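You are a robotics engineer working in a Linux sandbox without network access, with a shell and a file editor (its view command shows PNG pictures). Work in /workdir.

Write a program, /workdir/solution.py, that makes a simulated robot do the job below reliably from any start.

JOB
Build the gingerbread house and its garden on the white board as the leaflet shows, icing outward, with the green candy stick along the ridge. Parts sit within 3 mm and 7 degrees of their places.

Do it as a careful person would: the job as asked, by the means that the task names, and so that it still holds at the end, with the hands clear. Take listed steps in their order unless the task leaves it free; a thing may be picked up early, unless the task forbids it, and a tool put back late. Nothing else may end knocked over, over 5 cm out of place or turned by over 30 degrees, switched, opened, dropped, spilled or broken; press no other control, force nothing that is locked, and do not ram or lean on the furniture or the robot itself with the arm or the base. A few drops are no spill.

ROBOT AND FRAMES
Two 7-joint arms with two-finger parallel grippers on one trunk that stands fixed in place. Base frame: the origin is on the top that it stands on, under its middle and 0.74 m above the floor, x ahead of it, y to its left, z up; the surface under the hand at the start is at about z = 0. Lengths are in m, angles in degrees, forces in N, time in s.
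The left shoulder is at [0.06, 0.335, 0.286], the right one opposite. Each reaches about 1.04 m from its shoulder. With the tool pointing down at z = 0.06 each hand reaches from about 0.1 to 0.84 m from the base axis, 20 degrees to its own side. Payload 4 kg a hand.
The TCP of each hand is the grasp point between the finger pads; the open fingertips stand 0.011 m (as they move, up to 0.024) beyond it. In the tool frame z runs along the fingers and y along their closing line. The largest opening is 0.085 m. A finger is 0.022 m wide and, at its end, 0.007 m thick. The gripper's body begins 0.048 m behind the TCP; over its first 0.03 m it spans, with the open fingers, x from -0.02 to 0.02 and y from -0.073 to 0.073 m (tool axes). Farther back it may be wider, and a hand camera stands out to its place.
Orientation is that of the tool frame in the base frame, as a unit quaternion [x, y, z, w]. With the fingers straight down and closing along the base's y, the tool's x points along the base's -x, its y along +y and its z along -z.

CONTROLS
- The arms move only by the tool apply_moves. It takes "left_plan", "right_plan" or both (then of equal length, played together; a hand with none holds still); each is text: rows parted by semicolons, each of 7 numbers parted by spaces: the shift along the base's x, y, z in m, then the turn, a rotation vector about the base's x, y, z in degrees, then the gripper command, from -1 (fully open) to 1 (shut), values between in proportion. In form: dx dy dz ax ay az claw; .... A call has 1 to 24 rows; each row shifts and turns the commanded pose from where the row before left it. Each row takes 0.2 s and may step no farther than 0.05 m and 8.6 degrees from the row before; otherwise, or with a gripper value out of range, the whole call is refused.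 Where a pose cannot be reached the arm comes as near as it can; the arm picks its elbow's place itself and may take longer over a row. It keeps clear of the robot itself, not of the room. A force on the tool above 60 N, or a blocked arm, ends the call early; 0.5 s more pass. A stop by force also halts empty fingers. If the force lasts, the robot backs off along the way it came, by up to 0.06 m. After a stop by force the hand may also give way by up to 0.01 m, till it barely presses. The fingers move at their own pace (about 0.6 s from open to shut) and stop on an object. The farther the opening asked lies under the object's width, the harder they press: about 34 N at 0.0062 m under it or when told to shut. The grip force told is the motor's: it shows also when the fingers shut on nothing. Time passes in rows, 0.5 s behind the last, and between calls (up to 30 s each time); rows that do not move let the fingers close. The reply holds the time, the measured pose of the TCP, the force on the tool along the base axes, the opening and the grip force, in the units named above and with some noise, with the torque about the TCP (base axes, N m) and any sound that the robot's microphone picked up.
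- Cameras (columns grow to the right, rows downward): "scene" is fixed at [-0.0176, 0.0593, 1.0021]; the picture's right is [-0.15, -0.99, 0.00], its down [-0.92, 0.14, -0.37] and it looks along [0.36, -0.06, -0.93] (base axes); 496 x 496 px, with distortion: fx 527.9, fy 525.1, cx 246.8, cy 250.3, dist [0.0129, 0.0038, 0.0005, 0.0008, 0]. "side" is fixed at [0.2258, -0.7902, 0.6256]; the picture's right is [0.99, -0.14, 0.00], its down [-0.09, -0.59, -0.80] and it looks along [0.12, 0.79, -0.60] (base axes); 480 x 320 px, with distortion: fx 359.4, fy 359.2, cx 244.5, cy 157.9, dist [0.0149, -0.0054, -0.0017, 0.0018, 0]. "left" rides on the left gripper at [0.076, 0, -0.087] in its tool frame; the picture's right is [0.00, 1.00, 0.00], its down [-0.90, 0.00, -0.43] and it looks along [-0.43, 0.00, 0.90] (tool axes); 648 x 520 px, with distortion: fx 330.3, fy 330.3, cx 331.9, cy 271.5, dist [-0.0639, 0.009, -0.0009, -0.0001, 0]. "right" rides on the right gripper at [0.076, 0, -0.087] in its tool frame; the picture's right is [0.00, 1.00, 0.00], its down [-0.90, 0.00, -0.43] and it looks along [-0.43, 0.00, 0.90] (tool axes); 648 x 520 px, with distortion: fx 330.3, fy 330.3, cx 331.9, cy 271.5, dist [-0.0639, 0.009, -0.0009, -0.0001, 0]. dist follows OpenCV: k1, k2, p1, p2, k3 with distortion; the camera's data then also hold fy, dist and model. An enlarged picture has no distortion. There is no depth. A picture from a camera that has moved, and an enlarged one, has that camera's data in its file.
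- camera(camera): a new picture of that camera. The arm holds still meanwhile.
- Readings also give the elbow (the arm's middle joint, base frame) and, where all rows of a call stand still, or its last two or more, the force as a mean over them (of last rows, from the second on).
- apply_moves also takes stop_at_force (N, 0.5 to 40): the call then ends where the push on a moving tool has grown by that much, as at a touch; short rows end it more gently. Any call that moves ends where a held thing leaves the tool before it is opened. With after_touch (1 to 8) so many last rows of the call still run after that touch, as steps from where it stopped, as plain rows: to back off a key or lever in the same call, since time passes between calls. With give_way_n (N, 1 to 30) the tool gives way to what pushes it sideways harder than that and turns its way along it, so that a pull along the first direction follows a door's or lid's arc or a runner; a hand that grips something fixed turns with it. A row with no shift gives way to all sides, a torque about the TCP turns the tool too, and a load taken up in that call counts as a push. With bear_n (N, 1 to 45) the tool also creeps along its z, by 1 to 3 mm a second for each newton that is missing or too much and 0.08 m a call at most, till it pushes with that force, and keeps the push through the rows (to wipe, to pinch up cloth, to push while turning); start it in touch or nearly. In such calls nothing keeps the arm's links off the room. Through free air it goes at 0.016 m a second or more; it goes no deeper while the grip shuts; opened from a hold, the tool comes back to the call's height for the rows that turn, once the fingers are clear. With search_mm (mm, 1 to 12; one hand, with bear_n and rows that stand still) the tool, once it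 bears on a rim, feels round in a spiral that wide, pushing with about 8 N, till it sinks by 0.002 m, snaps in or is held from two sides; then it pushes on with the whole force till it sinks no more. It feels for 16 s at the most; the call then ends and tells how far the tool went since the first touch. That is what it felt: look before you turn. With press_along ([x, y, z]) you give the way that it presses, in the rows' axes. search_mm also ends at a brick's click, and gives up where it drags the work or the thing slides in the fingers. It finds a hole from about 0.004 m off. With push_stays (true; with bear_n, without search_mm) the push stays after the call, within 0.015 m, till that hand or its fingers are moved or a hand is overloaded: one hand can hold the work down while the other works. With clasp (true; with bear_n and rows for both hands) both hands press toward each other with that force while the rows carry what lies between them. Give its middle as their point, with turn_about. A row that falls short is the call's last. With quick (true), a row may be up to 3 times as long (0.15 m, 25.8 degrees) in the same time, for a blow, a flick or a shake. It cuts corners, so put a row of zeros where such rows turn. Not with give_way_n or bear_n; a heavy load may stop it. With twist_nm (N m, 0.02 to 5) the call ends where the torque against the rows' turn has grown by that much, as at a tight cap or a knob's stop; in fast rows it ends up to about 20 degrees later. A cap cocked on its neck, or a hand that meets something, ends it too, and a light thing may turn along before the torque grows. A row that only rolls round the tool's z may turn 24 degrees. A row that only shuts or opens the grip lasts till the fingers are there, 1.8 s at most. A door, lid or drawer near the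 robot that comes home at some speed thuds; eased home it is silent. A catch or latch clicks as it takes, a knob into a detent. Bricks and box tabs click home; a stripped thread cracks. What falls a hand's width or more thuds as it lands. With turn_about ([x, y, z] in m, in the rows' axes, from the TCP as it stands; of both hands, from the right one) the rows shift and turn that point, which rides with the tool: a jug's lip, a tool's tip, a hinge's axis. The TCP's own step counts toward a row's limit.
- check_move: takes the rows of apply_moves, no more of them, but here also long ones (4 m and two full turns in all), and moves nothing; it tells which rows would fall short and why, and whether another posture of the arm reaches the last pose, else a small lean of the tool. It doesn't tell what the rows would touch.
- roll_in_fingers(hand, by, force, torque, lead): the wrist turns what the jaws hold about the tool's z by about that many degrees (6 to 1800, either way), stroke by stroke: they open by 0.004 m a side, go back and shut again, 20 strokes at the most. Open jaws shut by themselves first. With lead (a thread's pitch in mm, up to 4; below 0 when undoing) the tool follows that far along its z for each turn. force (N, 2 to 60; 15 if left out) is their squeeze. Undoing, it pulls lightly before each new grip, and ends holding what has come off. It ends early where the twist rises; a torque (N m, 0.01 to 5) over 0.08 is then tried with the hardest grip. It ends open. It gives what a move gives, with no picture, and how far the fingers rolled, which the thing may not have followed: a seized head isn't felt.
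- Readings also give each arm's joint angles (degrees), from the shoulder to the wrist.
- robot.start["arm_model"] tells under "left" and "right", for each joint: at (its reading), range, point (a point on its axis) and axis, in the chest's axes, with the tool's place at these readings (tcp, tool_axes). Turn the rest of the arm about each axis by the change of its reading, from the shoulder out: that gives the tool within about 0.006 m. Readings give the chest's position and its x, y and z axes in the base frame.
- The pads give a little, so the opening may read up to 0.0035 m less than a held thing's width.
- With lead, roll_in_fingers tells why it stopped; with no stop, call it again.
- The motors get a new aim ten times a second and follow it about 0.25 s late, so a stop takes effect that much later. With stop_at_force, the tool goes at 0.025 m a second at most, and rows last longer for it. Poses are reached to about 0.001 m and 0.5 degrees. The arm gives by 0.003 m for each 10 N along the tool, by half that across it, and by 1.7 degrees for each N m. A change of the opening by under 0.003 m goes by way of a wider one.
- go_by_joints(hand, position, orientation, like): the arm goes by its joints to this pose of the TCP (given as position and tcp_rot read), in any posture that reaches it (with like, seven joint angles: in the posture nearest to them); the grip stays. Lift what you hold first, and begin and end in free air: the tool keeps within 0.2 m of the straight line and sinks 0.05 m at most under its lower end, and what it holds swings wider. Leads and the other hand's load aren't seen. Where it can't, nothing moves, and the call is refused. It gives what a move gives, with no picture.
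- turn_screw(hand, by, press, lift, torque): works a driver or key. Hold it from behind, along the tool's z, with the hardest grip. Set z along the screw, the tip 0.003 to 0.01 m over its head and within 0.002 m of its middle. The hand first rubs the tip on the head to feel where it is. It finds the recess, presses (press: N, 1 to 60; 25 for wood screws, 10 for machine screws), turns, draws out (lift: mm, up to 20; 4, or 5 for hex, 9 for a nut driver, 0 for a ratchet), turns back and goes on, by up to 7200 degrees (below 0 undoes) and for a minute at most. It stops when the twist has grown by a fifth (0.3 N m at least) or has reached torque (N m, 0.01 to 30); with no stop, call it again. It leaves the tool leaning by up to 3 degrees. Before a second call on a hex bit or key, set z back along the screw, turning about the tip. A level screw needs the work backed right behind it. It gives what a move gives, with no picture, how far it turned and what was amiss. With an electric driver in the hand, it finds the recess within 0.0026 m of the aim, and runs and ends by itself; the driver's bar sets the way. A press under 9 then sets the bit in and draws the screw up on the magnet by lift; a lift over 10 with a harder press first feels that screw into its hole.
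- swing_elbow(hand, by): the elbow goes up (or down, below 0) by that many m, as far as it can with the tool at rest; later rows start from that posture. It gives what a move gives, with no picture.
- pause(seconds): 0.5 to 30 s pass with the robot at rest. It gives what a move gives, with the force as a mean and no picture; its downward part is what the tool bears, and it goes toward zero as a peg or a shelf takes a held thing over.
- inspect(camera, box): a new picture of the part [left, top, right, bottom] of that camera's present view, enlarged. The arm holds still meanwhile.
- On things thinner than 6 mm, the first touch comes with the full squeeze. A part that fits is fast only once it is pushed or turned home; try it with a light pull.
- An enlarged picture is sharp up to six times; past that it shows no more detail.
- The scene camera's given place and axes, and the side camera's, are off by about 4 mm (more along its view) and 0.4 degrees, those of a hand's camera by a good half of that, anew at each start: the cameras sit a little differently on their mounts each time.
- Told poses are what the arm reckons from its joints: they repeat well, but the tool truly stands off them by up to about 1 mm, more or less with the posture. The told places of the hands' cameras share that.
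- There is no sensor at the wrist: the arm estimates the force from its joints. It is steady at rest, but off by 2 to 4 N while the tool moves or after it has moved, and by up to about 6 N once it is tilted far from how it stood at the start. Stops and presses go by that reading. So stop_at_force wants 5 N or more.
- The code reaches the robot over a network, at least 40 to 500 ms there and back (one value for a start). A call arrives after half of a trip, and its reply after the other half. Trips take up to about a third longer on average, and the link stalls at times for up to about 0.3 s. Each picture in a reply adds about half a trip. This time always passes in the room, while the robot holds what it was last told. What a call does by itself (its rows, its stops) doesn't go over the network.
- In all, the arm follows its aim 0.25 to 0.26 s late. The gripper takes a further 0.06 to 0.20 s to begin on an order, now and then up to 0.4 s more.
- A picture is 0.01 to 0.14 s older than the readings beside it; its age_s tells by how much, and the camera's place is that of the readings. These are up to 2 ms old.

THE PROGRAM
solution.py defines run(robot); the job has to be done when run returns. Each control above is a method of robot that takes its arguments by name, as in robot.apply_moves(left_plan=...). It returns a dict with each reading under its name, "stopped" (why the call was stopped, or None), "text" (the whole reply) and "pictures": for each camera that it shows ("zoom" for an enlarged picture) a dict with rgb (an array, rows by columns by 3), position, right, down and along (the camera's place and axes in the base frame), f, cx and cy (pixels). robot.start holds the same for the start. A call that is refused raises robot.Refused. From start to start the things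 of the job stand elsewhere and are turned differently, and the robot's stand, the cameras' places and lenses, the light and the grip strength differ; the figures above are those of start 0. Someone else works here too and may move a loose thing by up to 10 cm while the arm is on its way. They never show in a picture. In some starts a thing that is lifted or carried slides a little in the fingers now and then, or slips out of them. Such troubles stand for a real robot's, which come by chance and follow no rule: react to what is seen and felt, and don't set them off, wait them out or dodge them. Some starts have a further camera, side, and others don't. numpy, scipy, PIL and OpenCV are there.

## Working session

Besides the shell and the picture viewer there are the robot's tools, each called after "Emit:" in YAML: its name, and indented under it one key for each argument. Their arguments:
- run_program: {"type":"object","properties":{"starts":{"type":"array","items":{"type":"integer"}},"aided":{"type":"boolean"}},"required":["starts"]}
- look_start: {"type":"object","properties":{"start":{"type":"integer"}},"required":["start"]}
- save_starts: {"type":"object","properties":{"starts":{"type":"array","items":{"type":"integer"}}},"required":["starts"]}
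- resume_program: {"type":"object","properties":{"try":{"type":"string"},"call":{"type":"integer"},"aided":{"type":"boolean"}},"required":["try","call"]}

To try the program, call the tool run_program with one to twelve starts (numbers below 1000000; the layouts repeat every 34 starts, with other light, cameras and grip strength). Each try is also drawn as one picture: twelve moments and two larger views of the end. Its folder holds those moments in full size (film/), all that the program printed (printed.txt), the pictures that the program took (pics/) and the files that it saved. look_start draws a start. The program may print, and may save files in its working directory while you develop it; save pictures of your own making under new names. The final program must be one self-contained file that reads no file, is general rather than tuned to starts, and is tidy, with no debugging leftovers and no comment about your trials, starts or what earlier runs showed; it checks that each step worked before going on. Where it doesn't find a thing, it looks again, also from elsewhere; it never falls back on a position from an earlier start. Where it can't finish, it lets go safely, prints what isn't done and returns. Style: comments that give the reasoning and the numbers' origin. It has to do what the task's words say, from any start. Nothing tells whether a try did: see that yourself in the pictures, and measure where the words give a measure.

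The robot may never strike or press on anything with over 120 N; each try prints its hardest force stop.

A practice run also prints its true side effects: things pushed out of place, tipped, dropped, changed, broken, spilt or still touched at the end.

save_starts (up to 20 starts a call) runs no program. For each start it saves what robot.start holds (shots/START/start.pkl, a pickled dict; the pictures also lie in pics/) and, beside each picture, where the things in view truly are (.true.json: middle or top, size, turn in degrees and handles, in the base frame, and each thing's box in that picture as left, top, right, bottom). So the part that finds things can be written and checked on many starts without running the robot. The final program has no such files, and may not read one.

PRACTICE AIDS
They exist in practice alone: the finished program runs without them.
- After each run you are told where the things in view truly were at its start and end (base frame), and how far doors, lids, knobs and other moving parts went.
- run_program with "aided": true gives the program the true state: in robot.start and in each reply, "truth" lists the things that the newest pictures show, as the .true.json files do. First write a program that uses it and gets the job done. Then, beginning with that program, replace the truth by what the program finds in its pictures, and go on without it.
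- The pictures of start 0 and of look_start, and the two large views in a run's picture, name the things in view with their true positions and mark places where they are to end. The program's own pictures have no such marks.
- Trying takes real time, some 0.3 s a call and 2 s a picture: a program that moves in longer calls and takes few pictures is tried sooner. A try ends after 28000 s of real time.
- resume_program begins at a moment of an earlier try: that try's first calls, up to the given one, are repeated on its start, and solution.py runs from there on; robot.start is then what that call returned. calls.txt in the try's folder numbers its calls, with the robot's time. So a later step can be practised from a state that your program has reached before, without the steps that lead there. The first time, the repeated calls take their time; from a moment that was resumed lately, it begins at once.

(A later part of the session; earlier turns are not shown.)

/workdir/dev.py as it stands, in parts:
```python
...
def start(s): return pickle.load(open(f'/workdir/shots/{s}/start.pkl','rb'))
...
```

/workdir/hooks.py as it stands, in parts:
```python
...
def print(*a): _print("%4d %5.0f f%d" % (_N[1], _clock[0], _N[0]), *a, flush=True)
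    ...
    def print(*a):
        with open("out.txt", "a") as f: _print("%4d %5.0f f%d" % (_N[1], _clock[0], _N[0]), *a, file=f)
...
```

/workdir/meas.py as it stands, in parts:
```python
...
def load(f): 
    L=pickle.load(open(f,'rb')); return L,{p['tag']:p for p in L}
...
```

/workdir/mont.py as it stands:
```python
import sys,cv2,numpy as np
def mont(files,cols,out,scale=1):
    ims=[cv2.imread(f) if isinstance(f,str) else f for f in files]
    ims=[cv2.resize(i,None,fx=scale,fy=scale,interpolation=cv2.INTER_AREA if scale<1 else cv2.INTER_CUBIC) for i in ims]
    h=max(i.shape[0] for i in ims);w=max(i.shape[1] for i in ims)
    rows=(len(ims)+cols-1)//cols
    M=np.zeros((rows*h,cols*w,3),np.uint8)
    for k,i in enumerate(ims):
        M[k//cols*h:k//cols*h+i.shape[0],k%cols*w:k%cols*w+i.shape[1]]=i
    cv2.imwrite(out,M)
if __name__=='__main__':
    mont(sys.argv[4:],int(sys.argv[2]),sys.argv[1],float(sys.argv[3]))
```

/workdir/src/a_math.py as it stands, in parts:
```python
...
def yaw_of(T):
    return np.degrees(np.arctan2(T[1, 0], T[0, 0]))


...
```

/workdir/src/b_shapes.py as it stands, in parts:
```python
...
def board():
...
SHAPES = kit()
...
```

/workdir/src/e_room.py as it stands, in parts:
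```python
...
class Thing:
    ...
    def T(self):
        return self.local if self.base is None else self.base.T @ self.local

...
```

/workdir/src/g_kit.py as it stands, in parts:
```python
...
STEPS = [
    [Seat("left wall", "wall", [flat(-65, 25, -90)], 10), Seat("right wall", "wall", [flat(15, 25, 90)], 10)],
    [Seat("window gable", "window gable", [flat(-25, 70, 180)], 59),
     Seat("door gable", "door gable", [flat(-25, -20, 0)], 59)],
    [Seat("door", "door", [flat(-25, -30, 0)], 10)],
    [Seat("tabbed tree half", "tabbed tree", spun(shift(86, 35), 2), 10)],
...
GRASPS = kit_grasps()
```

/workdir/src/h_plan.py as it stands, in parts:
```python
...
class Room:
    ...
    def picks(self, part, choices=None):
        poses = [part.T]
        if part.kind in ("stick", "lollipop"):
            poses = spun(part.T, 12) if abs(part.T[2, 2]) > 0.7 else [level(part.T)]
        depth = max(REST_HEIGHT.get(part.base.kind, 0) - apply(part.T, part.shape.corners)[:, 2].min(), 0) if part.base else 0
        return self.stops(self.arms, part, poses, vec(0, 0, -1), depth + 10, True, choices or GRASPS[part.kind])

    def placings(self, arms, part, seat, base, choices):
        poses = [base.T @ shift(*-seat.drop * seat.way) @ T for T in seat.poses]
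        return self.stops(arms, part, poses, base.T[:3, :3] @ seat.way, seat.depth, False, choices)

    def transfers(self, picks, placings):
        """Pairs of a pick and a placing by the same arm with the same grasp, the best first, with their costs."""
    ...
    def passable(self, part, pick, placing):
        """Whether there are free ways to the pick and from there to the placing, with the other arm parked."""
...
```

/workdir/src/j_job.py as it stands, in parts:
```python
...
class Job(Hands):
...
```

Emit:
run_program:
  starts: [2,3,5,8,9,10,11,12]

```text
start 2: the program ran to its end; ended at 610 s after 324 calls; force stops 0; side effects: none; picture: runs/013_start2/film.png
truly, at the start (base frame, m): slotted house board middle [0.287, 0.049, 0.01], turned 117.0 degrees; gingerbread side wall middle [0.192, 0.409, 0.047], turned -114.0 degrees; gingerbread door gable middle [0.275, 0.371, 0.064], turned -114.0 degrees; gingerbread roof middle [0.359, 0.333, 0.056], turned -114.0 degrees; gingerbread fence middle [0.241, -0.185, 0.034], turned -90.0 degrees; candy cane middle [0.272, -0.26, 0.044], turned 0.0 degrees; gingerbread side wall middle [0.233, 0.39, 0.047], turned -114.0 degrees; gingerbread window gable middle [0.317, 0.352, 0.064], turned -114.0 degrees; gingerbread roof middle [0.401, 0.314, 0.056], turned -114.0 degrees; gingerbread fence middle [0.287, -0.185, 0.034], turned -90.0 degrees; candy cane middle [0.332, -0.26, 0.044], turned 0.0 degrees; gingerbread door piece middle [0.195, -0.185, 0.04], turned -90.0 degrees; tabbed tree half middle [0.333, -0.185, 0.048], turned -90.0 degrees; pointed tree half middle [0.379, -0.185, 0.051], turned -90.0 degrees; lollipop middle [0.326, -0.35, 0.008], turned 145.0 degrees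; candy stick middle [0.38, -0.26, 0.069], turned 0.0 degrees
truly, at the end (base frame, m): slotted house board middle [0.287, 0.049, 0.01], turned 117.0 degrees; gingerbread side wall middle [0.324, -0.029, 0.024], turned 28.0 degrees; gingerbread door gable middle [0.314, 0.04, 0.078], turned 117.0 degrees; gingerbread roof middle [0.292, -0.028, 0.096], turned 18.0 degrees; gingerbread fence middle [0.396, 0.016, 0.032], turned -63.0 degrees; candy cane middle [0.37, 0.015, 0.046], turned -64.0 degrees; gingerbread side wall middle [0.258, 0.052, 0.045], turned -152.0 degrees; gingerbread window gable middle [0.233, -0.006, 0.073], turned -68.0 degrees; gingerbread roof middle [0.401, 0.314, 0.056], turned -114.0 degrees; gingerbread fence middle [0.347, 0.112, 0.032], turned -63.0 degrees; candy cane middle [0.331, 0.091, 0.046], turned 117.0 degrees; gingerbread door piece middle [0.325, 0.04, 0.038], turned 117.0 degrees; tabbed tree half middle [0.218, 0.109, 0.046], turned -63.0 degrees; pointed tree half middle [0.217, 0.108, 0.06], turned 27.0 degrees; lollipop middle [0.365, 0.228, 0.008], turned 47.0 degrees; candy stick middle [0.287, 0.001, 0.031], turned 66.0 degrees

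start 3: the program ran to its end; ended at 565 s after 341 calls; force stops 0; side effects: none; picture: runs/013_start3/film.png
truly, at the start (base frame, m): slotted house board middle [0.35, 0.149, 0.01], turned -16.0 degrees; gingerbread side wall middle [0.26, 0.397, 0.047], turned -92.0 degrees; gingerbread door gable middle [0.352, 0.393, 0.064], turned -92.0 degrees; gingerbread roof middle [0.444, 0.39, 0.056], turned -92.0 degrees; gingerbread fence middle [0.209, -0.118, 0.034], turned -100.0 degrees; candy cane middle [0.227, -0.197, 0.044], turned -10.0 degrees; gingerbread side wall middle [0.306, 0.395, 0.047], turned -92.0 degrees; gingerbread window gable middle [0.398, 0.391, 0.064], turned -92.0 degrees; gingerbread roof middle [0.49, 0.388, 0.056], turned -92.0 degrees; gingerbread fence middle [0.254, -0.126, 0.034], turned -100.0 degrees; candy cane middle [0.286, -0.207, 0.044], turned -10.0 degrees; gingerbread door piece middle [0.163, -0.11, 0.04], turned -100.0 degrees; tabbed tree half middle [0.299, -0.134, 0.048], turned -100.0 degrees; pointed tree half middle [0.345, -0.141, 0.051], turned -100.0 degrees; lollipop middle [0.072, 0.131, 0.008], turned 62.0 degrees; candy stick middle [0.333, -0.215, 0.069], turned -10.0 degrees
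truly, at the end (base frame, m): slotted house board middle [0.35, 0.149, 0.01], turned -16.0 degrees; gingerbread side wall middle [0.295, 0.191, 0.045], turned -106.0 degrees; gingerbread door gable middle [0.321, 0.137, 0.073], turned -16.0 degrees; gingerbread roof middle [0.3, 0.19, 0.096], turned -106.0 degrees; gingerbread fence middle [0.251, 0.092, 0.032], turned -16.0 degrees; candy cane middle [0.269, 0.112, 0.046], turned 168.0 degrees; gingerbread side wall middle [0.372, 0.169, 0.045], turned 74.0 degrees; gingerbread window gable middle [0.346, 0.224, 0.073], turned 164.0 degrees; gingerbread roof middle [0.366, 0.17, 0.096], turned 74.0 degrees; gingerbread fence middle [0.355, 0.062, 0.032], turned 164.0 degrees; candy cane middle [0.351, 0.09, 0.046], turned -9.0 degrees; gingerbread door piece middle [0.318, 0.127, 0.038], turned -16.0 degrees; tabbed tree half middle [0.442, 0.159, 0.046], turned 163.0 degrees; pointed tree half middle [0.442, 0.159, 0.06], turned -107.0 degrees; lollipop middle [0.407, 0.067, 0.028], turned -162.0 degrees; candy stick middle [0.333, 0.181, 0.132], turned -16.0 degrees

start 5: the program ran to its end; ended at 480 s after 277 calls; force stops 0; side effects: gh cane1 is still touched; picture: runs/013_start5/film.png
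truly, at the start (base frame, m): slotted house board middle [0.363, -0.102, 0.01], turned -80.0 degrees; gingerbread side wall middle [0.175, 0.15, 0.047], turned -83.0 degrees; gingerbread door gable middle [0.266, 0.161, 0.064], turned -83.0 degrees; gingerbread roof middle [0.358, 0.172, 0.056], turned -83.0 degrees; gingerbread fence middle [0.3, -0.348, 0.034], turned -89.0 degrees; candy cane middle [0.332, -0.423, 0.044], turned 1.0 degrees; gingerbread side wall middle [0.221, 0.156, 0.047], turned -83.0 degrees; gingerbread window gable middle [0.312, 0.167, 0.064], turned -83.0 degrees; gingerbread roof middle [0.403, 0.178, 0.056], turned -83.0 degrees; gingerbread fence middle [0.346, -0.347, 0.034], turned -89.0 degrees; candy cane middle [0.392, -0.422, 0.044], turned 1.0 degrees; gingerbread door piece middle [0.254, -0.349, 0.04], turned -89.0 degrees; tabbed tree half middle [0.392, -0.347, 0.048], turned -89.0 degrees; pointed tree half middle [0.437, -0.346, 0.051], turned -89.0 degrees; lollipop middle [0.085, -0.426, 0.008], turned 126.0 degrees; candy stick middle [0.44, -0.421, 0.069], turned 1.0 degrees
truly, at the end (base frame, m): slotted house board middle [0.363, -0.102, 0.01], turned -80.0 degrees; gingerbread side wall middle [0.377, -0.033, 0.045], turned -171.0 degrees; gingerbread door gable middle [0.339, -0.079, 0.073], turned -81.0 degrees; gingerbread roof middle [0.378, -0.038, 0.096], turned -171.0 degrees; gingerbread fence middle [0.269, -0.037, 0.032], turned -80.0 degrees; candy cane middle [0.295, -0.045, 0.046], turned 100.0 degrees; gingerbread side wall middle [0.39, -0.112, 0.045], turned 9.0 degrees; gingerbread window gable middle [0.428, -0.066, 0.073], turned 99.0 degrees; gingerbread roof middle [0.389, -0.107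, 0.096], turned 9.0 degrees; gingerbread fence middle [0.287, -0.143, 0.032], turned 100.0 degrees; candy cane middle [0.393, -0.421, 0.086], turned 2.0 degrees; gingerbread door piece middle [0.253, -0.349, 0.04], turned -89.0 degrees; tabbed tree half middle [0.412, -0.18, 0.046], turned -80.0 degrees; pointed tree half middle [0.412, -0.18, 0.06], turned 10.0 degrees; lollipop middle [0.085, -0.426, 0.008], turned 126.0 degrees; candy stick middle [0.385, -0.072, 0.132], turned -81.0 degrees
CRASH es or self.room.furniture()) + other.boxes(other.q))
  File "solution.py", line 1095, in route
    raise Failed(f"no free way for the {arm.name} arm")
<run_path>.Failed: no free way for the right arm

start 8: the program ran to its end; ended at 563 s after 294 calls; force stops 0; side effects: none; picture: runs/013_start8/film.png
truly, at the start (base frame, m): slotted house board middle [0.335, -0.043, 0.01], turned -11.0 degrees; gingerbread side wall middle [0.152, 0.221, 0.047], turned -81.0 degrees; gingerbread door gable middle [0.243, 0.236, 0.064], turned -81.0 degrees; gingerbread roof middle [0.334, 0.251, 0.056], turned -81.0 degrees; gingerbread fence middle [0.322, -0.301, 0.034], turned -73.0 degrees; candy cane middle [0.374, -0.363, 0.044], turned 17.0 degrees; gingerbread side wall middle [0.198, 0.228, 0.047], turned -81.0 degrees; gingerbread window gable middle [0.288, 0.243, 0.064], turned -81.0 degrees; gingerbread roof middle [0.379, 0.258, 0.056], turned -81.0 degrees; gingerbread fence middle [0.366, -0.287, 0.034], turned -73.0 degrees; candy cane middle [0.431, -0.346, 0.044], turned 17.0 degrees; gingerbread door piece middle [0.278, -0.314, 0.04], turned -73.0 degrees; tabbed tree half middle [0.41, -0.274, 0.048], turned -73.0 degrees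; pointed tree half middle [0.454, -0.26, 0.051], turned -73.0 degrees; lollipop middle [0.044, -0.168, 0.008], turned -73.0 degrees; candy stick middle [0.477, -0.332, 0.069], turned 17.0 degrees
truly, at the end (base frame, m): slotted house board middle [0.335, -0.043, 0.01], turned -11.0 degrees; gingerbread side wall middle [0.277, -0.006, 0.045], turned -101.0 degrees; gingerbread door gable middle [0.308, -0.057, 0.073], turned -11.0 degrees; gingerbread roof middle [0.282, -0.006, 0.096], turned -101.0 degrees; gingerbread fence middle [0.243, -0.109, 0.032], turned -11.0 degrees; candy cane middle [0.259, -0.087, 0.046], turned 167.0 degrees; gingerbread side wall middle [0.355, -0.021, 0.045], turned 79.0 degrees; gingerbread window gable middle [0.325, 0.031, 0.073], turned 169.0 degrees; gingerbread roof middle [0.35, -0.02, 0.096], turned 79.0 degrees; gingerbread fence middle [0.349, -0.129, 0.032], turned -10.0 degrees; candy cane middle [0.342, -0.102, 0.046], turned -4.0 degrees; gingerbread door piece middle [0.278, -0.314, 0.04], turned -73.0 degrees; tabbed tree half middle [0.426, -0.024, 0.046], turned -11.0 degrees; pointed tree half middle [0.427, -0.024, 0.06], turned -101.0 degrees; lollipop middle [0.044, -0.168, 0.008], turned -73.0 degrees; candy stick middle [0.316, -0.015, 0.132], turned 169.0 degrees

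start 9: the program ran to its end; ended at 608 s after 342 calls; force stops 0; side effects: none; picture: runs/013_start9/film.png
truly, at the start (base frame, m): slotted house board middle [0.357, 0.096, 0.01], turned -94.0 degrees; gingerbread side wall middle [0.188, 0.393, 0.047], turned -82.0 degrees; gingerbread door gable middle [0.279, 0.407, 0.064], turned -82.0 degrees; gingerbread roof middle [0.37, 0.42, 0.056], turned -82.0 degrees; gingerbread fence middle [0.181, -0.161, 0.034], turned -87.0 degrees; candy cane middle [0.215, -0.235, 0.044], turned 3.0 degrees; gingerbread side wall middle [0.233, 0.4, 0.047], turned -82.0 degrees; gingerbread window gable middle [0.324, 0.414, 0.064], turned -82.0 degrees; gingerbread roof middle [0.415, 0.427, 0.056], turned -82.0 degrees; gingerbread fence middle [0.227, -0.159, 0.034], turned -87.0 degrees; candy cane middle [0.275, -0.232, 0.044], turned 3.0 degrees; gingerbread door piece middle [0.135, -0.163, 0.04], turned -87.0 degrees; tabbed tree half middle [0.273, -0.157, 0.048], turned -87.0 degrees; pointed tree half middle [0.319, -0.155, 0.051], turned -87.0 degrees; lollipop middle [0.136, 0.015, 0.008], turned 6.0 degrees; candy stick middle [0.323, -0.23, 0.069], turned 3.0 degrees
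truly, at the end (base frame, m): slotted house board middle [0.357, 0.096, 0.01], turned -94.0 degrees; gingerbread side wall middle [0.387, 0.159, 0.045], turned 177.0 degrees; gingerbread door gable middle [0.339, 0.122, 0.073], turned -94.0 degrees; gingerbread roof middle [0.387, 0.154, 0.096], turned 177.0 degrees; gingerbread fence middle [0.281, 0.18, 0.032], turned -94.0 degrees; candy cane middle [0.304, 0.167, 0.046], turned 86.0 degrees; gingerbread side wall middle [0.381, 0.079, 0.045], turned -3.0 degrees; gingerbread window gable middle [0.429, 0.116, 0.073], turned 86.0 degrees; gingerbread roof middle [0.415, 0.427, 0.056], turned -82.0 degrees; gingerbread fence middle [0.273, 0.073, 0.032], turned -94.0 degrees; candy cane middle [0.298, 0.082, 0.046], turned -93.0 degrees; gingerbread door piece middle [0.329, 0.122, 0.038], turned -94.0 degrees; tabbed tree half middle [0.386, 0.008, 0.046], turned -93.0 degrees; pointed tree half middle [0.385, 0.008, 0.06], turned -4.0 degrees; lollipop middle [0.292, 0.005, 0.046], turned -54.0 degrees; candy stick middle [0.419, 0.054, 0.025], turned -106.0 degrees

start 10: the program ran to its end; ended at 607 s after 320 calls; force stops 0; side effects: none; picture: runs/013_start10/film.png
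truly, at the start (base frame, m): slotted house board middle [0.334, 0.137, 0.01], turned 168.0 degrees; gingerbread side wall middle [0.256, 0.362, 0.047], turned -78.0 degrees; gingerbread door gable middle [0.346, 0.381, 0.064], turned -78.0 degrees; gingerbread roof middle [0.436, 0.399, 0.056], turned -78.0 degrees; gingerbread fence middle [0.152, -0.11, 0.034], turned -104.0 degrees; candy cane middle [0.164, -0.19, 0.044], turned -14.0 degrees; gingerbread side wall middle [0.301, 0.372, 0.047], turned -78.0 degrees; gingerbread window gable middle [0.391, 0.39, 0.064], turned -78.0 degrees; gingerbread roof middle [0.481, 0.408, 0.056], turned -78.0 degrees; gingerbread fence middle [0.196, -0.121, 0.034], turned -104.0 degrees; candy cane middle [0.223, -0.205, 0.044], turned -14.0 degrees; gingerbread door piece middle [0.107, -0.099, 0.04], turned -104.0 degrees; tabbed tree half middle [0.241, -0.132, 0.048], turned -104.0 degrees; pointed tree half middle [0.286, -0.143, 0.051], turned -104.0 degrees; lollipop middle [0.441, -0.142, 0.008], turned 27.0 degrees; candy stick middle [0.269, -0.216, 0.069], turned -14.0 degrees
truly, at the end (base frame, m): slotted house board middle [0.334, 0.137, 0.01], turned 168.0 degrees; gingerbread side wall middle [0.393, 0.099, 0.045], turned 76.0 degrees; gingerbread door gable middle [0.365, 0.151, 0.073], turned 169.0 degrees; gingerbread roof middle [0.388, 0.1, 0.096], turned 76.0 degrees; gingerbread fence middle [0.428, 0.2, 0.032], turned 168.0 degrees; candy cane middle [0.412, 0.18, 0.046], turned -7.0 degrees; gingerbread side wall middle [0.315, 0.115, 0.045], turned -104.0 degrees; gingerbread window gable middle [0.343, 0.063, 0.073], turned -10.0 degrees; gingerbread roof middle [0.309, 0.116, 0.092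], turned -89.0 degrees; gingerbread fence middle [0.324, 0.228, 0.032], turned -12.0 degrees; candy cane middle [0.223, -0.205, 0.044], turned -14.0 degrees; gingerbread door piece middle [0.365, 0.16, 0.038], turned 168.0 degrees; tabbed tree half middle [0.244, 0.12, 0.046], turned 169.0 degrees; pointed tree half middle [0.244, 0.12, 0.06], turned -101.0 degrees; lollipop middle [0.216, 0.21, 0.022], turned 128.0 degrees; candy stick middle [0.347, 0.113, 0.124], turned 14.0 degrees

start 11: the program ran to its end; ended at 502 s after 266 calls; force stops 0; side effects: none; picture: runs/013_start11/film.png
truly, at the start (base frame, m): slotted house board middle [0.306, -0.144, 0.01], turned 14.0 degrees; gingerbread side wall middle [0.164, 0.175, 0.047], turned -114.0 degrees; gingerbread door gable middle [0.249, 0.138, 0.064], turned -114.0 degrees; gingerbread roof middle [0.333, 0.101, 0.056], turned -114.0 degrees; gingerbread fence middle [0.241, -0.335, 0.034], turned -90.0 degrees; candy cane middle [0.272, -0.41, 0.044], turned 0.0 degrees; gingerbread side wall middle [0.206, 0.156, 0.047], turned -114.0 degrees; gingerbread window gable middle [0.291, 0.119, 0.064], turned -114.0 degrees; gingerbread roof middle [0.375, 0.082, 0.056], turned -114.0 degrees; gingerbread fence middle [0.287, -0.335, 0.034], turned -90.0 degrees; candy cane middle [0.332, -0.41, 0.044], turned 0.0 degrees; gingerbread door piece middle [0.195, -0.335, 0.04], turned -90.0 degrees; tabbed tree half middle [0.333, -0.335, 0.048], turned -90.0 degrees; pointed tree half middle [0.379, -0.335, 0.051], turned -90.0 degrees; lollipop middle [0.241, -0.517, 0.008], turned -94.0 degrees; candy stick middle [0.38, -0.41, 0.069], turned 0.0 degrees
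truly, at the end (base frame, m): slotted house board middle [0.305, -0.144, 0.01], turned 14.0 degrees; gingerbread side wall middle [0.236, -0.136, 0.045], turned -77.0 degrees; gingerbread door gable middle [0.285, -0.17, 0.073], turned 14.0 degrees; gingerbread roof middle [0.241, -0.134, 0.096], turned -77.0 degrees; gingerbread fence middle [0.353, -0.217, 0.032], turned -166.0 degrees; candy cane middle [0.254, -0.218, 0.046], turned -153.0 degrees; gingerbread side wall middle [0.314, -0.117, 0.045], turned 103.0 degrees; gingerbread window gable middle [0.264, -0.082, 0.073], turned -166.0 degrees; gingerbread roof middle [0.375, 0.082, 0.056], turned -114.0 degrees; gingerbread fence middle [0.287, -0.335, 0.034], turned -90.0 degrees; candy cane middle [0.337, -0.197, 0.046], turned 14.0 degrees; gingerbread door piece middle [0.195, -0.335, 0.04], turned -90.0 degrees; tabbed tree half middle [0.38, -0.09, 0.046], turned -166.0 degrees; pointed tree half middle [0.381, -0.09, 0.06], turned -77.0 degrees; lollipop middle [0.241, -0.517, 0.008], turned -94.0 degrees; candy stick middle [0.307, -0.116, 0.101], turned -167.0 degrees

start 12: the program ran to its end; ended at 510 s after 295 calls; force stops 0; side effects: none; picture: runs/013_start12/film.png
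truly, at the start (base frame, m): slotted house board middle [0.336, 0.004, 0.01], turned -12.0 degrees; gingerbread side wall middle [0.193, 0.346, 0.047], turned -118.0 degrees; gingerbread door gable middle [0.274, 0.302, 0.064], turned -118.0 degrees; gingerbread roof middle [0.355, 0.259, 0.056], turned -118.0 degrees; gingerbread fence middle [0.272, -0.208, 0.034], turned -88.0 degrees; candy cane middle [0.307, -0.281, 0.044], turned 3.0 degrees; gingerbread side wall middle [0.233, 0.324, 0.047], turned -118.0 degrees; gingerbread window gable middle [0.314, 0.281, 0.064], turned -118.0 degrees; gingerbread roof middle [0.395, 0.237, 0.056], turned -118.0 degrees; gingerbread fence middle [0.318, -0.206, 0.034], turned -88.0 degrees; candy cane middle [0.367, -0.279, 0.044], turned 3.0 degrees; gingerbread door piece middle [0.226, -0.21, 0.04], turned -88.0 degrees; tabbed tree half middle [0.364, -0.204, 0.048], turned -88.0 degrees; pointed tree half middle [0.41, -0.202, 0.051], turned -88.0 degrees; lollipop middle [0.084, 0.106, 0.008], turned -121.0 degrees; candy stick middle [0.414, -0.276, 0.069], turned 2.0 degrees
truly, at the end (base frame, m): slotted house board middle [0.336, 0.004, 0.01], turned -12.0 degrees; gingerbread side wall middle [0.277, 0.042, 0.045], turned -102.0 degrees; gingerbread door gable middle [0.307, -0.01, 0.073], turned -12.0 degrees; gingerbread roof middle [0.283, 0.042, 0.096], turned -102.0 degrees; gingerbread fence middle [0.242, -0.059, 0.032], turned 168.0 degrees; candy cane middle [0.257, -0.038, 0.046], turned 166.0 degrees; gingerbread side wall middle [0.356, 0.026, 0.045], turned 78.0 degrees; gingerbread window gable middle [0.326, 0.078, 0.073], turned 168.0 degrees; gingerbread roof middle [0.395, 0.237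, 0.056], turned -118.0 degrees; gingerbread fence middle [0.347, -0.082, 0.032], turned -12.0 degrees; candy cane middle [0.341, -0.057, 0.046], turned -12.0 degrees; gingerbread door piece middle [0.226, -0.21, 0.04], turned -88.0 degrees; tabbed tree half middle [0.426, 0.021, 0.046], turned -12.0 degrees; pointed tree half middle [0.426, 0.021, 0.06], turned -102.0 degrees; lollipop middle [0.414, -0.074, 0.046], turned -171.0 degrees; candy stick middle [0.35, 0.032, 0.1], turned -12.0 degrees
```

```bash
cd /workdir; for s in 2 3 5 8 9 10 11 12; do echo "== $s"; grep -vE "  line|  at | pre | held | hover | after | grip |  in |plan |found|rack \[|calibr|lollipop \[" runs/013_start$s/out.txt | cut -c1-150 | uniq -f3 | head -n 14; done
```

```text
== 2
  43   101 f9 DROP left wall [286. -25. 105.]
 196   384 f39 right roof: no arm can take it to its place
== 3
 309   502 f64 lollipop: it has moved
== 5
 106   194 f22 door: no arm can take it to its place
 277   479 f56 right cane: no free way for the right arm
 277   479 f56 Traceback (most recent call last):
  File "solution.py", line 1581, in run
    _run(robot)
  File "solution.py", line 1533, in run
    job.install(seat)
  File "solution.py", line 1512, in install
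    return self.place(part, placing, where, base)
           ~~~~~~~~~~^^^^^^^^^^^^^^^^^^^^^^^^^^^^
  File "solution.py", line 1479, in place
    self.travel(arm, stop.before)
  File "solution.py", line 1213, in travel
    way = self.room.route(arm, arm.q, goal, width, arm.load, (boxes or self.room.furniture()) + other.boxes(other.q))
== 8
 107   205 f23 door: no arm can take it to its place
 291   541 f59 lollipop: no arm can take it to its place
== 9
 200   348 f39 right roof: no arm can take it to its place
== 10
 295   553 f59 right cane: no arm can take it to its place
== 11
 105   200 f22 door: no arm can take it to its place
 170   324 f34 right roof: no arm can take it to its place
 189   356 f38 left fence: no arm can take it to its place
 221   424 f43 left cane: the fingers closed to 44.5 mm
 264   495 f51 lollipop: no arm can take it to its place
== 12
 113   214 f23 door: no arm can take it to its place
 167   293 f35 right roof: no arm can take it to its place
```

```bash
cd /workdir && for s in 2 3 5 8 9 10 11 12; do echo "== $s"; awk '/ plan /{name=$5" "$6} / grip /{g=$6"/"$8} / held /{h=$(NF-1)} /  in /{for(i=1;i<=NF;i++) if($i=="left" && $(i+1) ~ /^-?[0-9]/) l=$(i+1); printf "%s g%s L%s%s; ", name, g, l, ($5=="None"?"n":"")}' runs/013_start$s/out.txt; echo; done
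```

```text
== 2
right wall g5/20.9 L0.3; window gable g5/21.5 L0.5; door gable g5/10.4 L5.2; door left g7/12.5 L0.5; tabbed tree g5/20.6 L10.8; pointed tree g5/20.4 L30.6; left roof g5/20.8 L7.6; candy stick g4/12.1 L3.9n; left fence g5/21.3 L-0.0n; right fence g5/20.7 L-0.0; left cane g10/13.4 L0.7; right cane g5/18.4 L1.0; lollipop left g7/10.7 L14.5; 
== 3
left wall g4/42.6 L0.9; right wall g4/17.3 L0.8; window gable g4/39.2 L-1.1; door gable g4/19.7 L-0.3; door left g4/11.3 L0.9; tabbed tree g4/40.2 L0.4; pointed tree g4/18.4 L-0.0; left roof g4/16.3 L-0.6n; right roof g4/17.5 L-0.7; candy stick g4/23.3 L5.5n; left fence g4/40.6 L-2.2n; right fence g4/39.7 L-0.8n; left cane g7/17.3 L1.2; right cane g7/17.4 L-1.0; lollipop right g6/17.0 L6.8; 
== 5
left wall g4/21.3 L1.3; right wall g4/20.5 L0.8; window gable g5/22.0 L0.7; door gable g5/21.1 L0.4; tabbed tree g5/21.5 L0.7; pointed tree g5/21.7 L0.3; left roof g5/22.3 L-0.5n; right roof g5/10.7 L-0.3n; candy stick g5/13.7 L4.6n; left fence g5/21.9 L0.3; right fence g5/22.2 L-1.6n; left cane g10/13.6 L1.5; 
== 8
left wall g4/24.3 L1.1; right wall g4/26.3 L0.1; window gable g4/26.5 L0.8; door gable g4/25.1 L3.7; tabbed tree g4/24.2 L1.0; pointed tree g4/25.0 L1.4; left roof g4/24.1 L-0.3n; right roof g4/26.0 L-0.1; candy stick g4/14.3 L4.7n; left fence g4/25.9 L-0.2; right fence g4/24.9 L-1.2n; left cane g7/13.3 L1.1; right cane g7/13.4 L0.8; 
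== 9
left wall g4/18.5 L0.6; right wall g5/19.2 L0.3; window gable g5/19.2 L0.2; door gable g5/12.7 L0.1n; door left g7/11.7 L1.0; tabbed tree g5/19.2 L0.8; pointed tree g5/19.2 L29.4; left roof g5/19.0 L-0.3; candy stick g4/10.8 L4.0n; left fence g5/19.2 L-0.2n; right fence g5/19.0 L-1.1; left cane g10/16.5 L0.1n; right cane g5/17.5 L1.7; lollipop left g7/11.7 L3.1; 
== 10
left wall g4/29.2 L1.2; right wall g4/29.4 L1.6; window gable g4/30.0 L11.5; door gable g4/19.1 L3.4; door left g4/10.8 L0.8; tabbed tree g4/29.5 L0.7; pointed tree g4/32.1 L0.4; left roof g4/28.4 L-1.1n; right roof g4/31.7 L6.9; candy stick g4/19.7 L5.2n; left fence g4/30.0 L0.8; right fence g4/33.2 L1.8; left cane g7/16.3 L2.2; lollipop right g4/13.1 L13.8; 
== 11
left wall g4/30.6 L1.5; right wall g4/14.7 L1.2; window gable g4/14.4 L0.7; door gable g4/32.2 L-0.5; tabbed tree g4/29.7 L0.4n; pointed tree g4/32.0 L0.3; left roof g4/30.8 L-0.2; candy stick g4/13.8 L4.5n; right fence g4/31.8 L0.5; left cane g7/14.4 L1.9n; right cane g4/29.9 L2.4; 
== 12
left wall g4/17.9 L0.8; right wall g5/18.0 L1.2; window gable g5/17.8 L3.1; door gable g5/11.2 L-0.4; tabbed tree g5/17.5 L2.9; pointed tree g5/18.2 L0.3n; left roof g5/17.6 L7.5; candy stick g4/10.5 L4.3n; left fence g5/18.3 L0.3; right fence g5/11.4 L5.0; left cane g9/11.7 L0.7; right cane g4/16.1 L3.7; lollipop right g7/10.3 L1.1; 
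```

```bash
cd /workdir && cat > strips.py <<'E'
import sys,re,cv2,numpy as np
run=int(sys.argv[1]); rows=[]
for s in map(int,sys.argv[2:]):
    ims=[]
    for l in open(f'runs/{run:03d}_start{s}/out.txt'):
        w=l.split()
        if len(w)>3 and w[3]=='plan': name=w[4][:1]+w[5][:5]
        if len(w)>3 and w[3]=='hover':
            n=int(w[2][1:]); im=cv2.imread(f'runs/{run:03d}_start{s}/fits/{n:03d}.jpg')[150:720,440:556].copy()
            cv2.putText(im,f'{s}:{n}',(2,14),0,.5,(255,255,0),1);cv2.putText(im,name,(2,30),0,.5,(255,255,0),1); ims.append(im)
    ims+=[np.zeros_like(ims[0])]*(15-len(ims)); rows.append(np.hstack(ims[:15]))
cv2.imwrite('v/a.png',np.vstack(rows))
E
python strips.py 13 10 12; grep -h " grip " runs/013_start{3,10}/out.txt | awk '{printf "%s/%s/%s/%s ",$5,$6,$7,$8}'
```

```text
6.6/4/5.3/42.6 6.6/4/6.4/17.3 6.6/4/5.6/39.2 6.6/4/6.4/19.7 32/4/30.5/11.3 6.6/4/4.8/40.2 6.6/4/6.7/18.4 6.6/4/6.4/16.3 6.6/4/6.4/17.5 11/4/10.9/23.3 6.6/4/5.6/40.6 6.6/4/5.6/39.7 33/4/30.0/3.1 33/7/30.0/17.3 33/7/29.7/17.4 26/4/24.4/7.2 26/6/24.1/17.0 6.6/4/5.7/29.2 6.6/4/5.7/29.4 6.6/4/5.7/30.0 6.6/4/6.0/19.1 32/4/30.4/10.8 6.6/4/5.7/29.5 6.6/4/6.0/32.1 6.6/4/5.7/28.4 6.6/4/5.7/31.7 11/4/10.9/19.7 6.6/4/5.7/30.0 6.6/4/5.7/33.2 33/4/29.9/3.1 33/7/29.9/16.3 26/4/23.7/13.1 
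```

View /workdir/v/a.png

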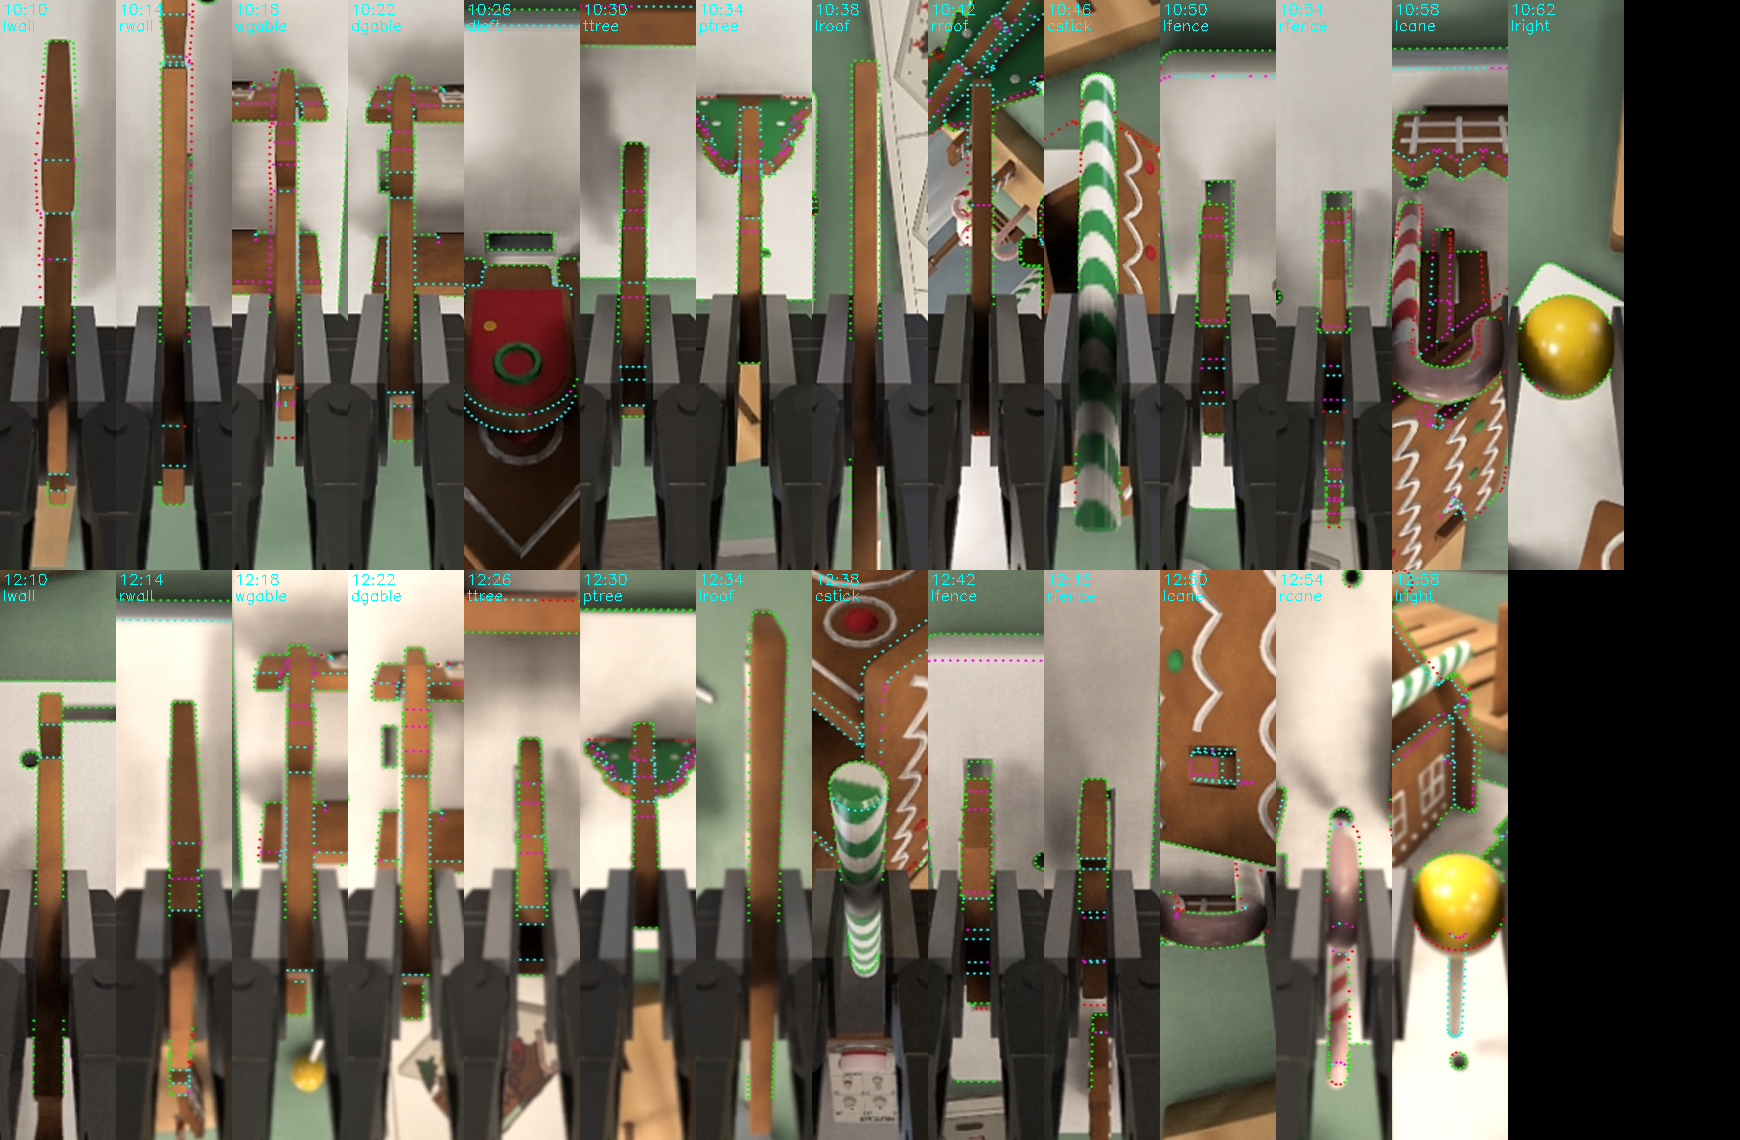

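```bash
cd /workdir && grep -m4 -E " at | grip |plan" runs/013_start3/out.txt; cat > solution.py <<'E'
def run(robot):
    h = min(("left", "right"), key=lambda h: robot.start[h + "_position"][2])
    def show(r): return "%.1f/%.1f" % (1000 * r[h + "_gripper_width"], r[h + "_grasp_force"])
    def grip(w, n=1): return show(robot.apply_moves(**{h + "_plan": ";".join(["0 0 0 0 0 0 %.4f" % (1 - 2 * w / 85)] * n)}))
    for w in (6, 5, 5, 4, 4, 5, 3, 5, 2, 5):
        a = grip(w); b = show(robot.pause(seconds=3)); c = grip(w, 3)
        print(w, a, b, c, flush=True); grip(14)
E
```

```text
  28    62 f7 plan left wall right 1.0 [-0.26  0.   -0.97]
  39    91 f8  at [ 0.5 -0.1 -0.1  0.2 -0.3  0.2]
  40    92 f8  grip 6.6 4 5.3 42.6
  52   106 f11 plan right wall left 1.5 [ 0.5   0.   -0.87]
```

Emit:
resume_program:
  try: "013_start3"
  call: 39

```text
start 3: the program ran to its end; ended at 158 s after 40 calls; force stops 0; side effects: none; picture: runs/014_start3/film.png
truly, at the start (base frame, m): slotted house board middle [0.35, 0.149, 0.01], turned -16.0 degrees; gingerbread side wall middle [0.26, 0.397, 0.047], turned -92.0 degrees; gingerbread door gable middle [0.352, 0.393, 0.064], turned -92.0 degrees; gingerbread roof middle [0.444, 0.39, 0.056], turned -92.0 degrees; gingerbread fence middle [0.209, -0.118, 0.034], turned -100.0 degrees; candy cane middle [0.227, -0.197, 0.044], turned -10.0 degrees; gingerbread side wall middle [0.306, 0.395, 0.047], turned -92.0 degrees; gingerbread window gable middle [0.398, 0.391, 0.064], turned -92.0 degrees; gingerbread roof middle [0.49, 0.388, 0.056], turned -92.0 degrees; gingerbread fence middle [0.254, -0.126, 0.034], turned -100.0 degrees; candy cane middle [0.286, -0.207, 0.044], turned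 -10.0 degrees; gingerbread door piece middle [0.163, -0.11, 0.04], turned -100.0 degrees; tabbed tree half middle [0.299, -0.134, 0.048], turned -100.0 degrees; pointed tree half middle [0.345, -0.141, 0.051], turned -100.0 degrees; lollipop middle [0.072, 0.131, 0.008], turned 62.0 degrees; candy stick middle [0.333, -0.215, 0.069], turned -10.0 degrees
truly, at the end (base frame, m): slotted house board middle [0.35, 0.149, 0.01], turned -16.0 degrees; gingerbread side wall middle [0.26, 0.397, 0.047], turned -92.0 degrees; gingerbread door gable middle [0.352, 0.393, 0.064], turned -92.0 degrees; gingerbread roof middle [0.444, 0.39, 0.056], turned -92.0 degrees; gingerbread fence middle [0.209, -0.118, 0.034], turned -100.0 degrees; candy cane middle [0.227, -0.197, 0.044], turned -10.0 degrees; gingerbread side wall middle [0.306, 0.395, 0.047], turned -92.0 degrees; gingerbread window gable middle [0.398, 0.391, 0.064], turned -92.0 degrees; gingerbread roof middle [0.49, 0.388, 0.056], turned -92.0 degrees; gingerbread fence middle [0.254, -0.126, 0.034], turned -100.0 degrees; candy cane middle [0.286, -0.207, 0.044], turned -10.0 degrees; gingerbread door piece middle [0.163, -0.11, 0.04], turned -100.0 degrees; tabbed tree half middle [0.299, -0.134, 0.048], turned -100.0 degrees; pointed tree half middle [0.345, -0.141, 0.051], turned -100.0 degrees; lollipop middle [0.072, 0.131, 0.008], turned 62.0 degrees; candy stick middle [0.333, -0.215, 0.069], turned -10.0 degrees
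6 6.7/1.7 6.7/1.6 6.7/1.4
5 5.6/36.9 4.8/36.7 4.8/36.6
5 5.9/0.1 5.9/0.0 5.9/0.1
4 5.3/7.4 5.3/7.3 5.3/7.5
4 5.3/7.2 5.3/7.2 5.3/6.9
5 5.9/0.2 5.9/0.2 5.9/0.0
3 5.3/15.6 5.3/16.2 5.3/15.8
5 5.9/0.0 5.9/0.1 5.9/0.1
2 4.8/41.9 4.5/41.7 4.5/41.2
5 5.9/0.1 5.9/0.0 5.9/0.1
```

```bash
cd /workdir && cat > solution.py <<'E'
def run(robot):
    h = min(("left", "right"), key=lambda h: robot.start[h + "_position"][2])
    def show(r): return "%.1f/%.1f" % (1000 * r[h + "_gripper_width"], r[h + "_grasp_force"])
    def grip(*ws): return show(robot.apply_moves(**{h + "_plan": ";".join(["0 0 0 0 0 0 %.4f" % (1 - 2 * w / 85) for w in ws])}))
    for seq in [(6, 3)] * 5 + [(6, 4)] * 2 + [(7, 3)] * 2 + [(7, 4)] * 2 + [(6, 2)] * 3 + [(9, 3)] * 3 + [(6,)]:
        print(seq, *[grip(w) for w in seq], show(robot.pause(seconds=1)), flush=True); grip(18)
E
```

```text
(no output)
```

Emit:
resume_program:
  try: "013_start3"
  call: 39

```text
start 3: the program ran to its end; ended at 177 s after 71 calls; force stops 0; side effects: none; picture: runs/015_start3/film.png
truly, at the start (base frame, m): slotted house board middle [0.35, 0.149, 0.01], turned -16.0 degrees; gingerbread side wall middle [0.26, 0.397, 0.047], turned -92.0 degrees; gingerbread door gable middle [0.352, 0.393, 0.064], turned -92.0 degrees; gingerbread roof middle [0.444, 0.39, 0.056], turned -92.0 degrees; gingerbread fence middle [0.209, -0.118, 0.034], turned -100.0 degrees; candy cane middle [0.227, -0.197, 0.044], turned -10.0 degrees; gingerbread side wall middle [0.306, 0.395, 0.047], turned -92.0 degrees; gingerbread window gable middle [0.398, 0.391, 0.064], turned -92.0 degrees; gingerbread roof middle [0.49, 0.388, 0.056], turned -92.0 degrees; gingerbread fence middle [0.254, -0.126, 0.034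], turned -100.0 degrees; candy cane middle [0.286, -0.207, 0.044], turned -10.0 degrees; gingerbread door piece middle [0.163, -0.11, 0.04], turned -100.0 degrees; tabbed tree half middle [0.299, -0.134, 0.048], turned -100.0 degrees; pointed tree half middle [0.345, -0.141, 0.051], turned -100.0 degrees; lollipop middle [0.072, 0.131, 0.008], turned 62.0 degrees; candy stick middle [0.333, -0.215, 0.069], turned -10.0 degrees
truly, at the end (base frame, m): slotted house board middle [0.35, 0.149, 0.01], turned -16.0 degrees; gingerbread side wall middle [0.26, 0.396, 0.047], turned -92.0 degrees; gingerbread door gable middle [0.352, 0.393, 0.064], turned -92.0 degrees; gingerbread roof middle [0.444, 0.39, 0.056], turned -92.0 degrees; gingerbread fence middle [0.209, -0.118, 0.034], turned -100.0 degrees; candy cane middle [0.227, -0.197, 0.044], turned -10.0 degrees; gingerbread side wall middle [0.306, 0.395, 0.047], turned -92.0 degrees; gingerbread window gable middle [0.398, 0.391, 0.064], turned -92.0 degrees; gingerbread roof middle [0.49, 0.388, 0.056], turned -92.0 degrees; gingerbread fence middle [0.254, -0.126, 0.034], turned -100.0 degrees; candy cane middle [0.286, -0.207, 0.044], turned -10.0 degrees; gingerbread door piece middle [0.163, -0.11, 0.04], turned -100.0 degrees; tabbed tree half middle [0.299, -0.134, 0.048], turned -100.0 degrees; pointed tree half middle [0.345, -0.141, 0.051], turned -100.0 degrees; lollipop middle [0.072, 0.131, 0.008], turned 62.0 degrees; candy stick middle [0.333, -0.215, 0.069], turned -10.0 degrees
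(6, 3) 6.7/1.7 5.3/35.1 5.3/34.5
(6, 3) 5.9/0.1 11.2/0.0 4.5/41.6
(6, 3) 5.9/0.1 8.7/2.2 4.5/41.7
(6, 3) 5.9/0.0 4.5/41.5 4.5/41.1
(6, 3) 5.9/0.0 4.5/41.3 4.5/41.4
(6, 4) 5.9/0.0 4.8/5.6 4.8/5.6
(6, 4) 5.9/0.1 4.8/7.5 4.8/7.3
(7, 3) 8.1/0.0 4.5/40.8 4.5/41.7
(7, 3) 8.1/0.1 4.5/14.4 4.5/15.2
(7, 4) 8.1/0.0 4.5/41.0 4.5/41.5
(7, 4) 8.1/0.1 4.8/5.9 4.8/6.6
(6, 2) 5.9/0.1 10.9/0.1 4.5/41.6
(6, 2) 5.9/0.0 5.9/2.6 4.5/41.2
(6, 2) 5.9/0.1 10.9/0.7 4.5/41.4
(9, 3) 10.1/0.0 4.5/41.8 4.5/41.3
(9, 3) 10.1/0.1 4.5/40.9 4.5/41.2
(9, 3) 10.1/0.0 4.5/41.7 4.5/40.9
(6,) 5.9/0.1 5.9/0.1
```

```bash
cd /workdir && cat >> dev.py <<'E'
def load_room(run,s,n):
    room,views,loose,widths,k=pickle.load(open(f'/workdir/runs/{run:03d}_start{s}/fits/{n:03d}.pkl','rb'))
    for v in views: v.rgb=v.rgb.astype(np.float32)
    for t in list(room.things.values())+room.parts: t.shape=SHAPES[t.kind]
    H=Job.__new__(Job); H.room=room
    return H,views,loose,widths,k
SEATS={s.name:s for g in STEPS for s in g}
E
cat > t7.py <<'E'
from dev import *
import collections
for s,n,name in [(2,39,'right roof'),(9,39,'right roof'),(11,34,'right roof'),(12,35,'right roof'),(5,22,'door'),(8,23,'door'),(11,22,'door'),(12,23,'door'),(11,38,'left fence'),(10,59,'right cane'),(8,59,'lollipop'),(11,51,'lollipop')]:
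    room=load_room(13,s,n)[0].room; seat=SEATS[name]; board=room.things['board']
    part=next(p for p in room.parts if p.kind==seat.kind and p.base is not board)
    t=time.time(); picks=room.picks(part); pl=room.placings(room.arms,part,seat,board,GRASPS[part.kind]); tr=room.transfers(picks,pl)
    cnt=lambda L:dict(collections.Counter(x.arm.name for x in L))
    print(s,name,part.T[:3,3].round(),cnt(picks),cnt(pl),len(tr),[room.passable(part,*x[1:]) for x in tr[:3]],round(time.time()-t,1), 'leaflet',room.things['leaflet'].T[:2,3].round(),round(yaw_of(room.things['leaflet'].T)),'board',board.T[:2,3].round(),round(yaw_of(board.T)))
E
python t7.py; grep -h -A12 "plan right cane" runs/013_start5/out.txt | cut -c1-150 | head; grep -B3 -A2 "has moved" runs/013_start3/out.txt | cut -c1-150; grep -h "lollipop \[" runs/013_start3/out.txt | head -1
```

```text
2 right roof [400. 312.  11.] {'left': 306, 'right': 118} {'right': 3} 0 [] 0.2 leaflet [534.  76.] -96 board [286.  49.] 117
9 right roof [414. 427.  12.] {'left': 342, 'right': 138} {} 0 [] 0.1 leaflet [552.  87.] -86 board [358.  96.] -94
11 right roof [374.  81.  11.] {'left': 225, 'right': 45} {'right': 61} 0 [] 0.1 leaflet [480. -23.] -87 board [ 305. -146.] 14
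12 right roof [393. 238.  11.] {'left': 217, 'right': 26} {'left': 36} 0 [] 0.1 leaflet [502.  33.] -89 board [335.   5.] -12
5 door [ 255. -350.   23.] {'left': 29, 'right': 20} {'left': 40, 'right': 18} 0 [] 0.1 leaflet [531. -24.] -96 board [ 363. -101.] -80
8 door [ 278. -318.   22.] {'left': 27, 'right': 23} {'left': 40, 'right': 11} 0 [] 0.1 leaflet [563. -38.] -89 board [334. -43.] -11
11 door [ 194. -337.   23.] {'left': 15, 'right': 5} {'left': 24, 'right': 10} 0 [] 0.1 leaflet [480. -23.] -87 board [ 305. -147.] 14
12 door [ 226. -211.   22.] {'left': 21, 'right': 15} {'left': 36, 'right': 24} 0 [] 0.1 leaflet [502.  33.] -89 board [335.   4.] -12
11 left fence [ 240. -335.   23.] {'left': 11} {} 0 [] 0.0 leaflet [480. -23.] -87 board [ 306. -146.] 14
10 right cane [ 211. -201.    4.] {'left': 51, 'right': 42} {'left': 18, 'right': 6} 0 [] 0.1 leaflet [544.  86.] -91 board [334. 135.] 168
8 lollipop [  80. -160.    6.] {'left': 17, 'right': 3} {'left': 69, 'right': 101} 2 [False, False] 4.6 leaflet [563. -38.] -89 board [335. -42.] -10
11 lollipop [5000.    0.    0.] {} {'left': 58, 'right': 102} 0 [] 0.2 leaflet [480. -23.] -87 board [ 304. -145.] 14
 266   455 f54 plan right cane right 4.03 [ 0.    0.26 -0.97]
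 272   470 f55  pre [ 0.2  1.3 -1.1 -0.1  0.1 -0.5 -0.1 -0.  -0.  -0.3 -0.6 -4.6] [  1.   700.55] [  0.79 195.35]
 274   475 f55  at [-0.5 -0.2  0.3  0.  -0.1  0. ]
 275   477 f55  grip 33 10 29.9 14.1
 277   479 f56  held [ 0.38 -0.11  0.8   0.01 -0.3  -2.13] [  0.8  187.77]
 277   479 f56 right cane: no free way for the right arm
 277   479 f56 Traceback (most recent call last):
  File "solution.py", line 1581, in run
    _run(robot)
    ~~~~^^^^^^^
 306   497 f63  after [ 1.1 -4.3  5.3  0.1 -0.3  0.1  0.6  0.1 -3.2 -0.4  1.5  1.6] [  0.48 537.72] [  0.66 182.36]
 306   497 f63 plan lollipop left 1.83 [-0.71  0.   -0.71]
 309   502 f64 lollipop [ 97. 117.  13.] 0.1 [ 0.93 -0.32  0.17] [-3.9  2.4 -1.2 -0.  -0.7 -1. ] [  0.87 108.87]
 309   502 f64 lollipop: it has moved
 309   502 f64 plan lollipop right 2.04 [-0.87  0.   -0.5 ]
 317   524 f65 lollipop [ 96. 118.  13.] 0.3 [ 0.86 -0.49  0.11] [ 0.3 -0.1 -1.6  0.9  2.4  0.2] [  1.   260.39]
 317   524 f65 lollipop: it has moved
 317   524 f65 plan lollipop right 2.0 [-0.87  0.   -0.5 ]
 320   527 f66 lollipop [ 96. 118.  13.] 0.3 [ 0.86 -0.49  0.12] [ 0.  -0.1 -1.6  0.9  1.6  0.1] [  1.   266.84]
  28    62 f7 lollipop [ 96. 118.  13.] 0.3 [ 0.86 -0.49  0.13] [-0.3  0.1 -0.2  0.8  1.3  0.4] [  1.   236.47]
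```

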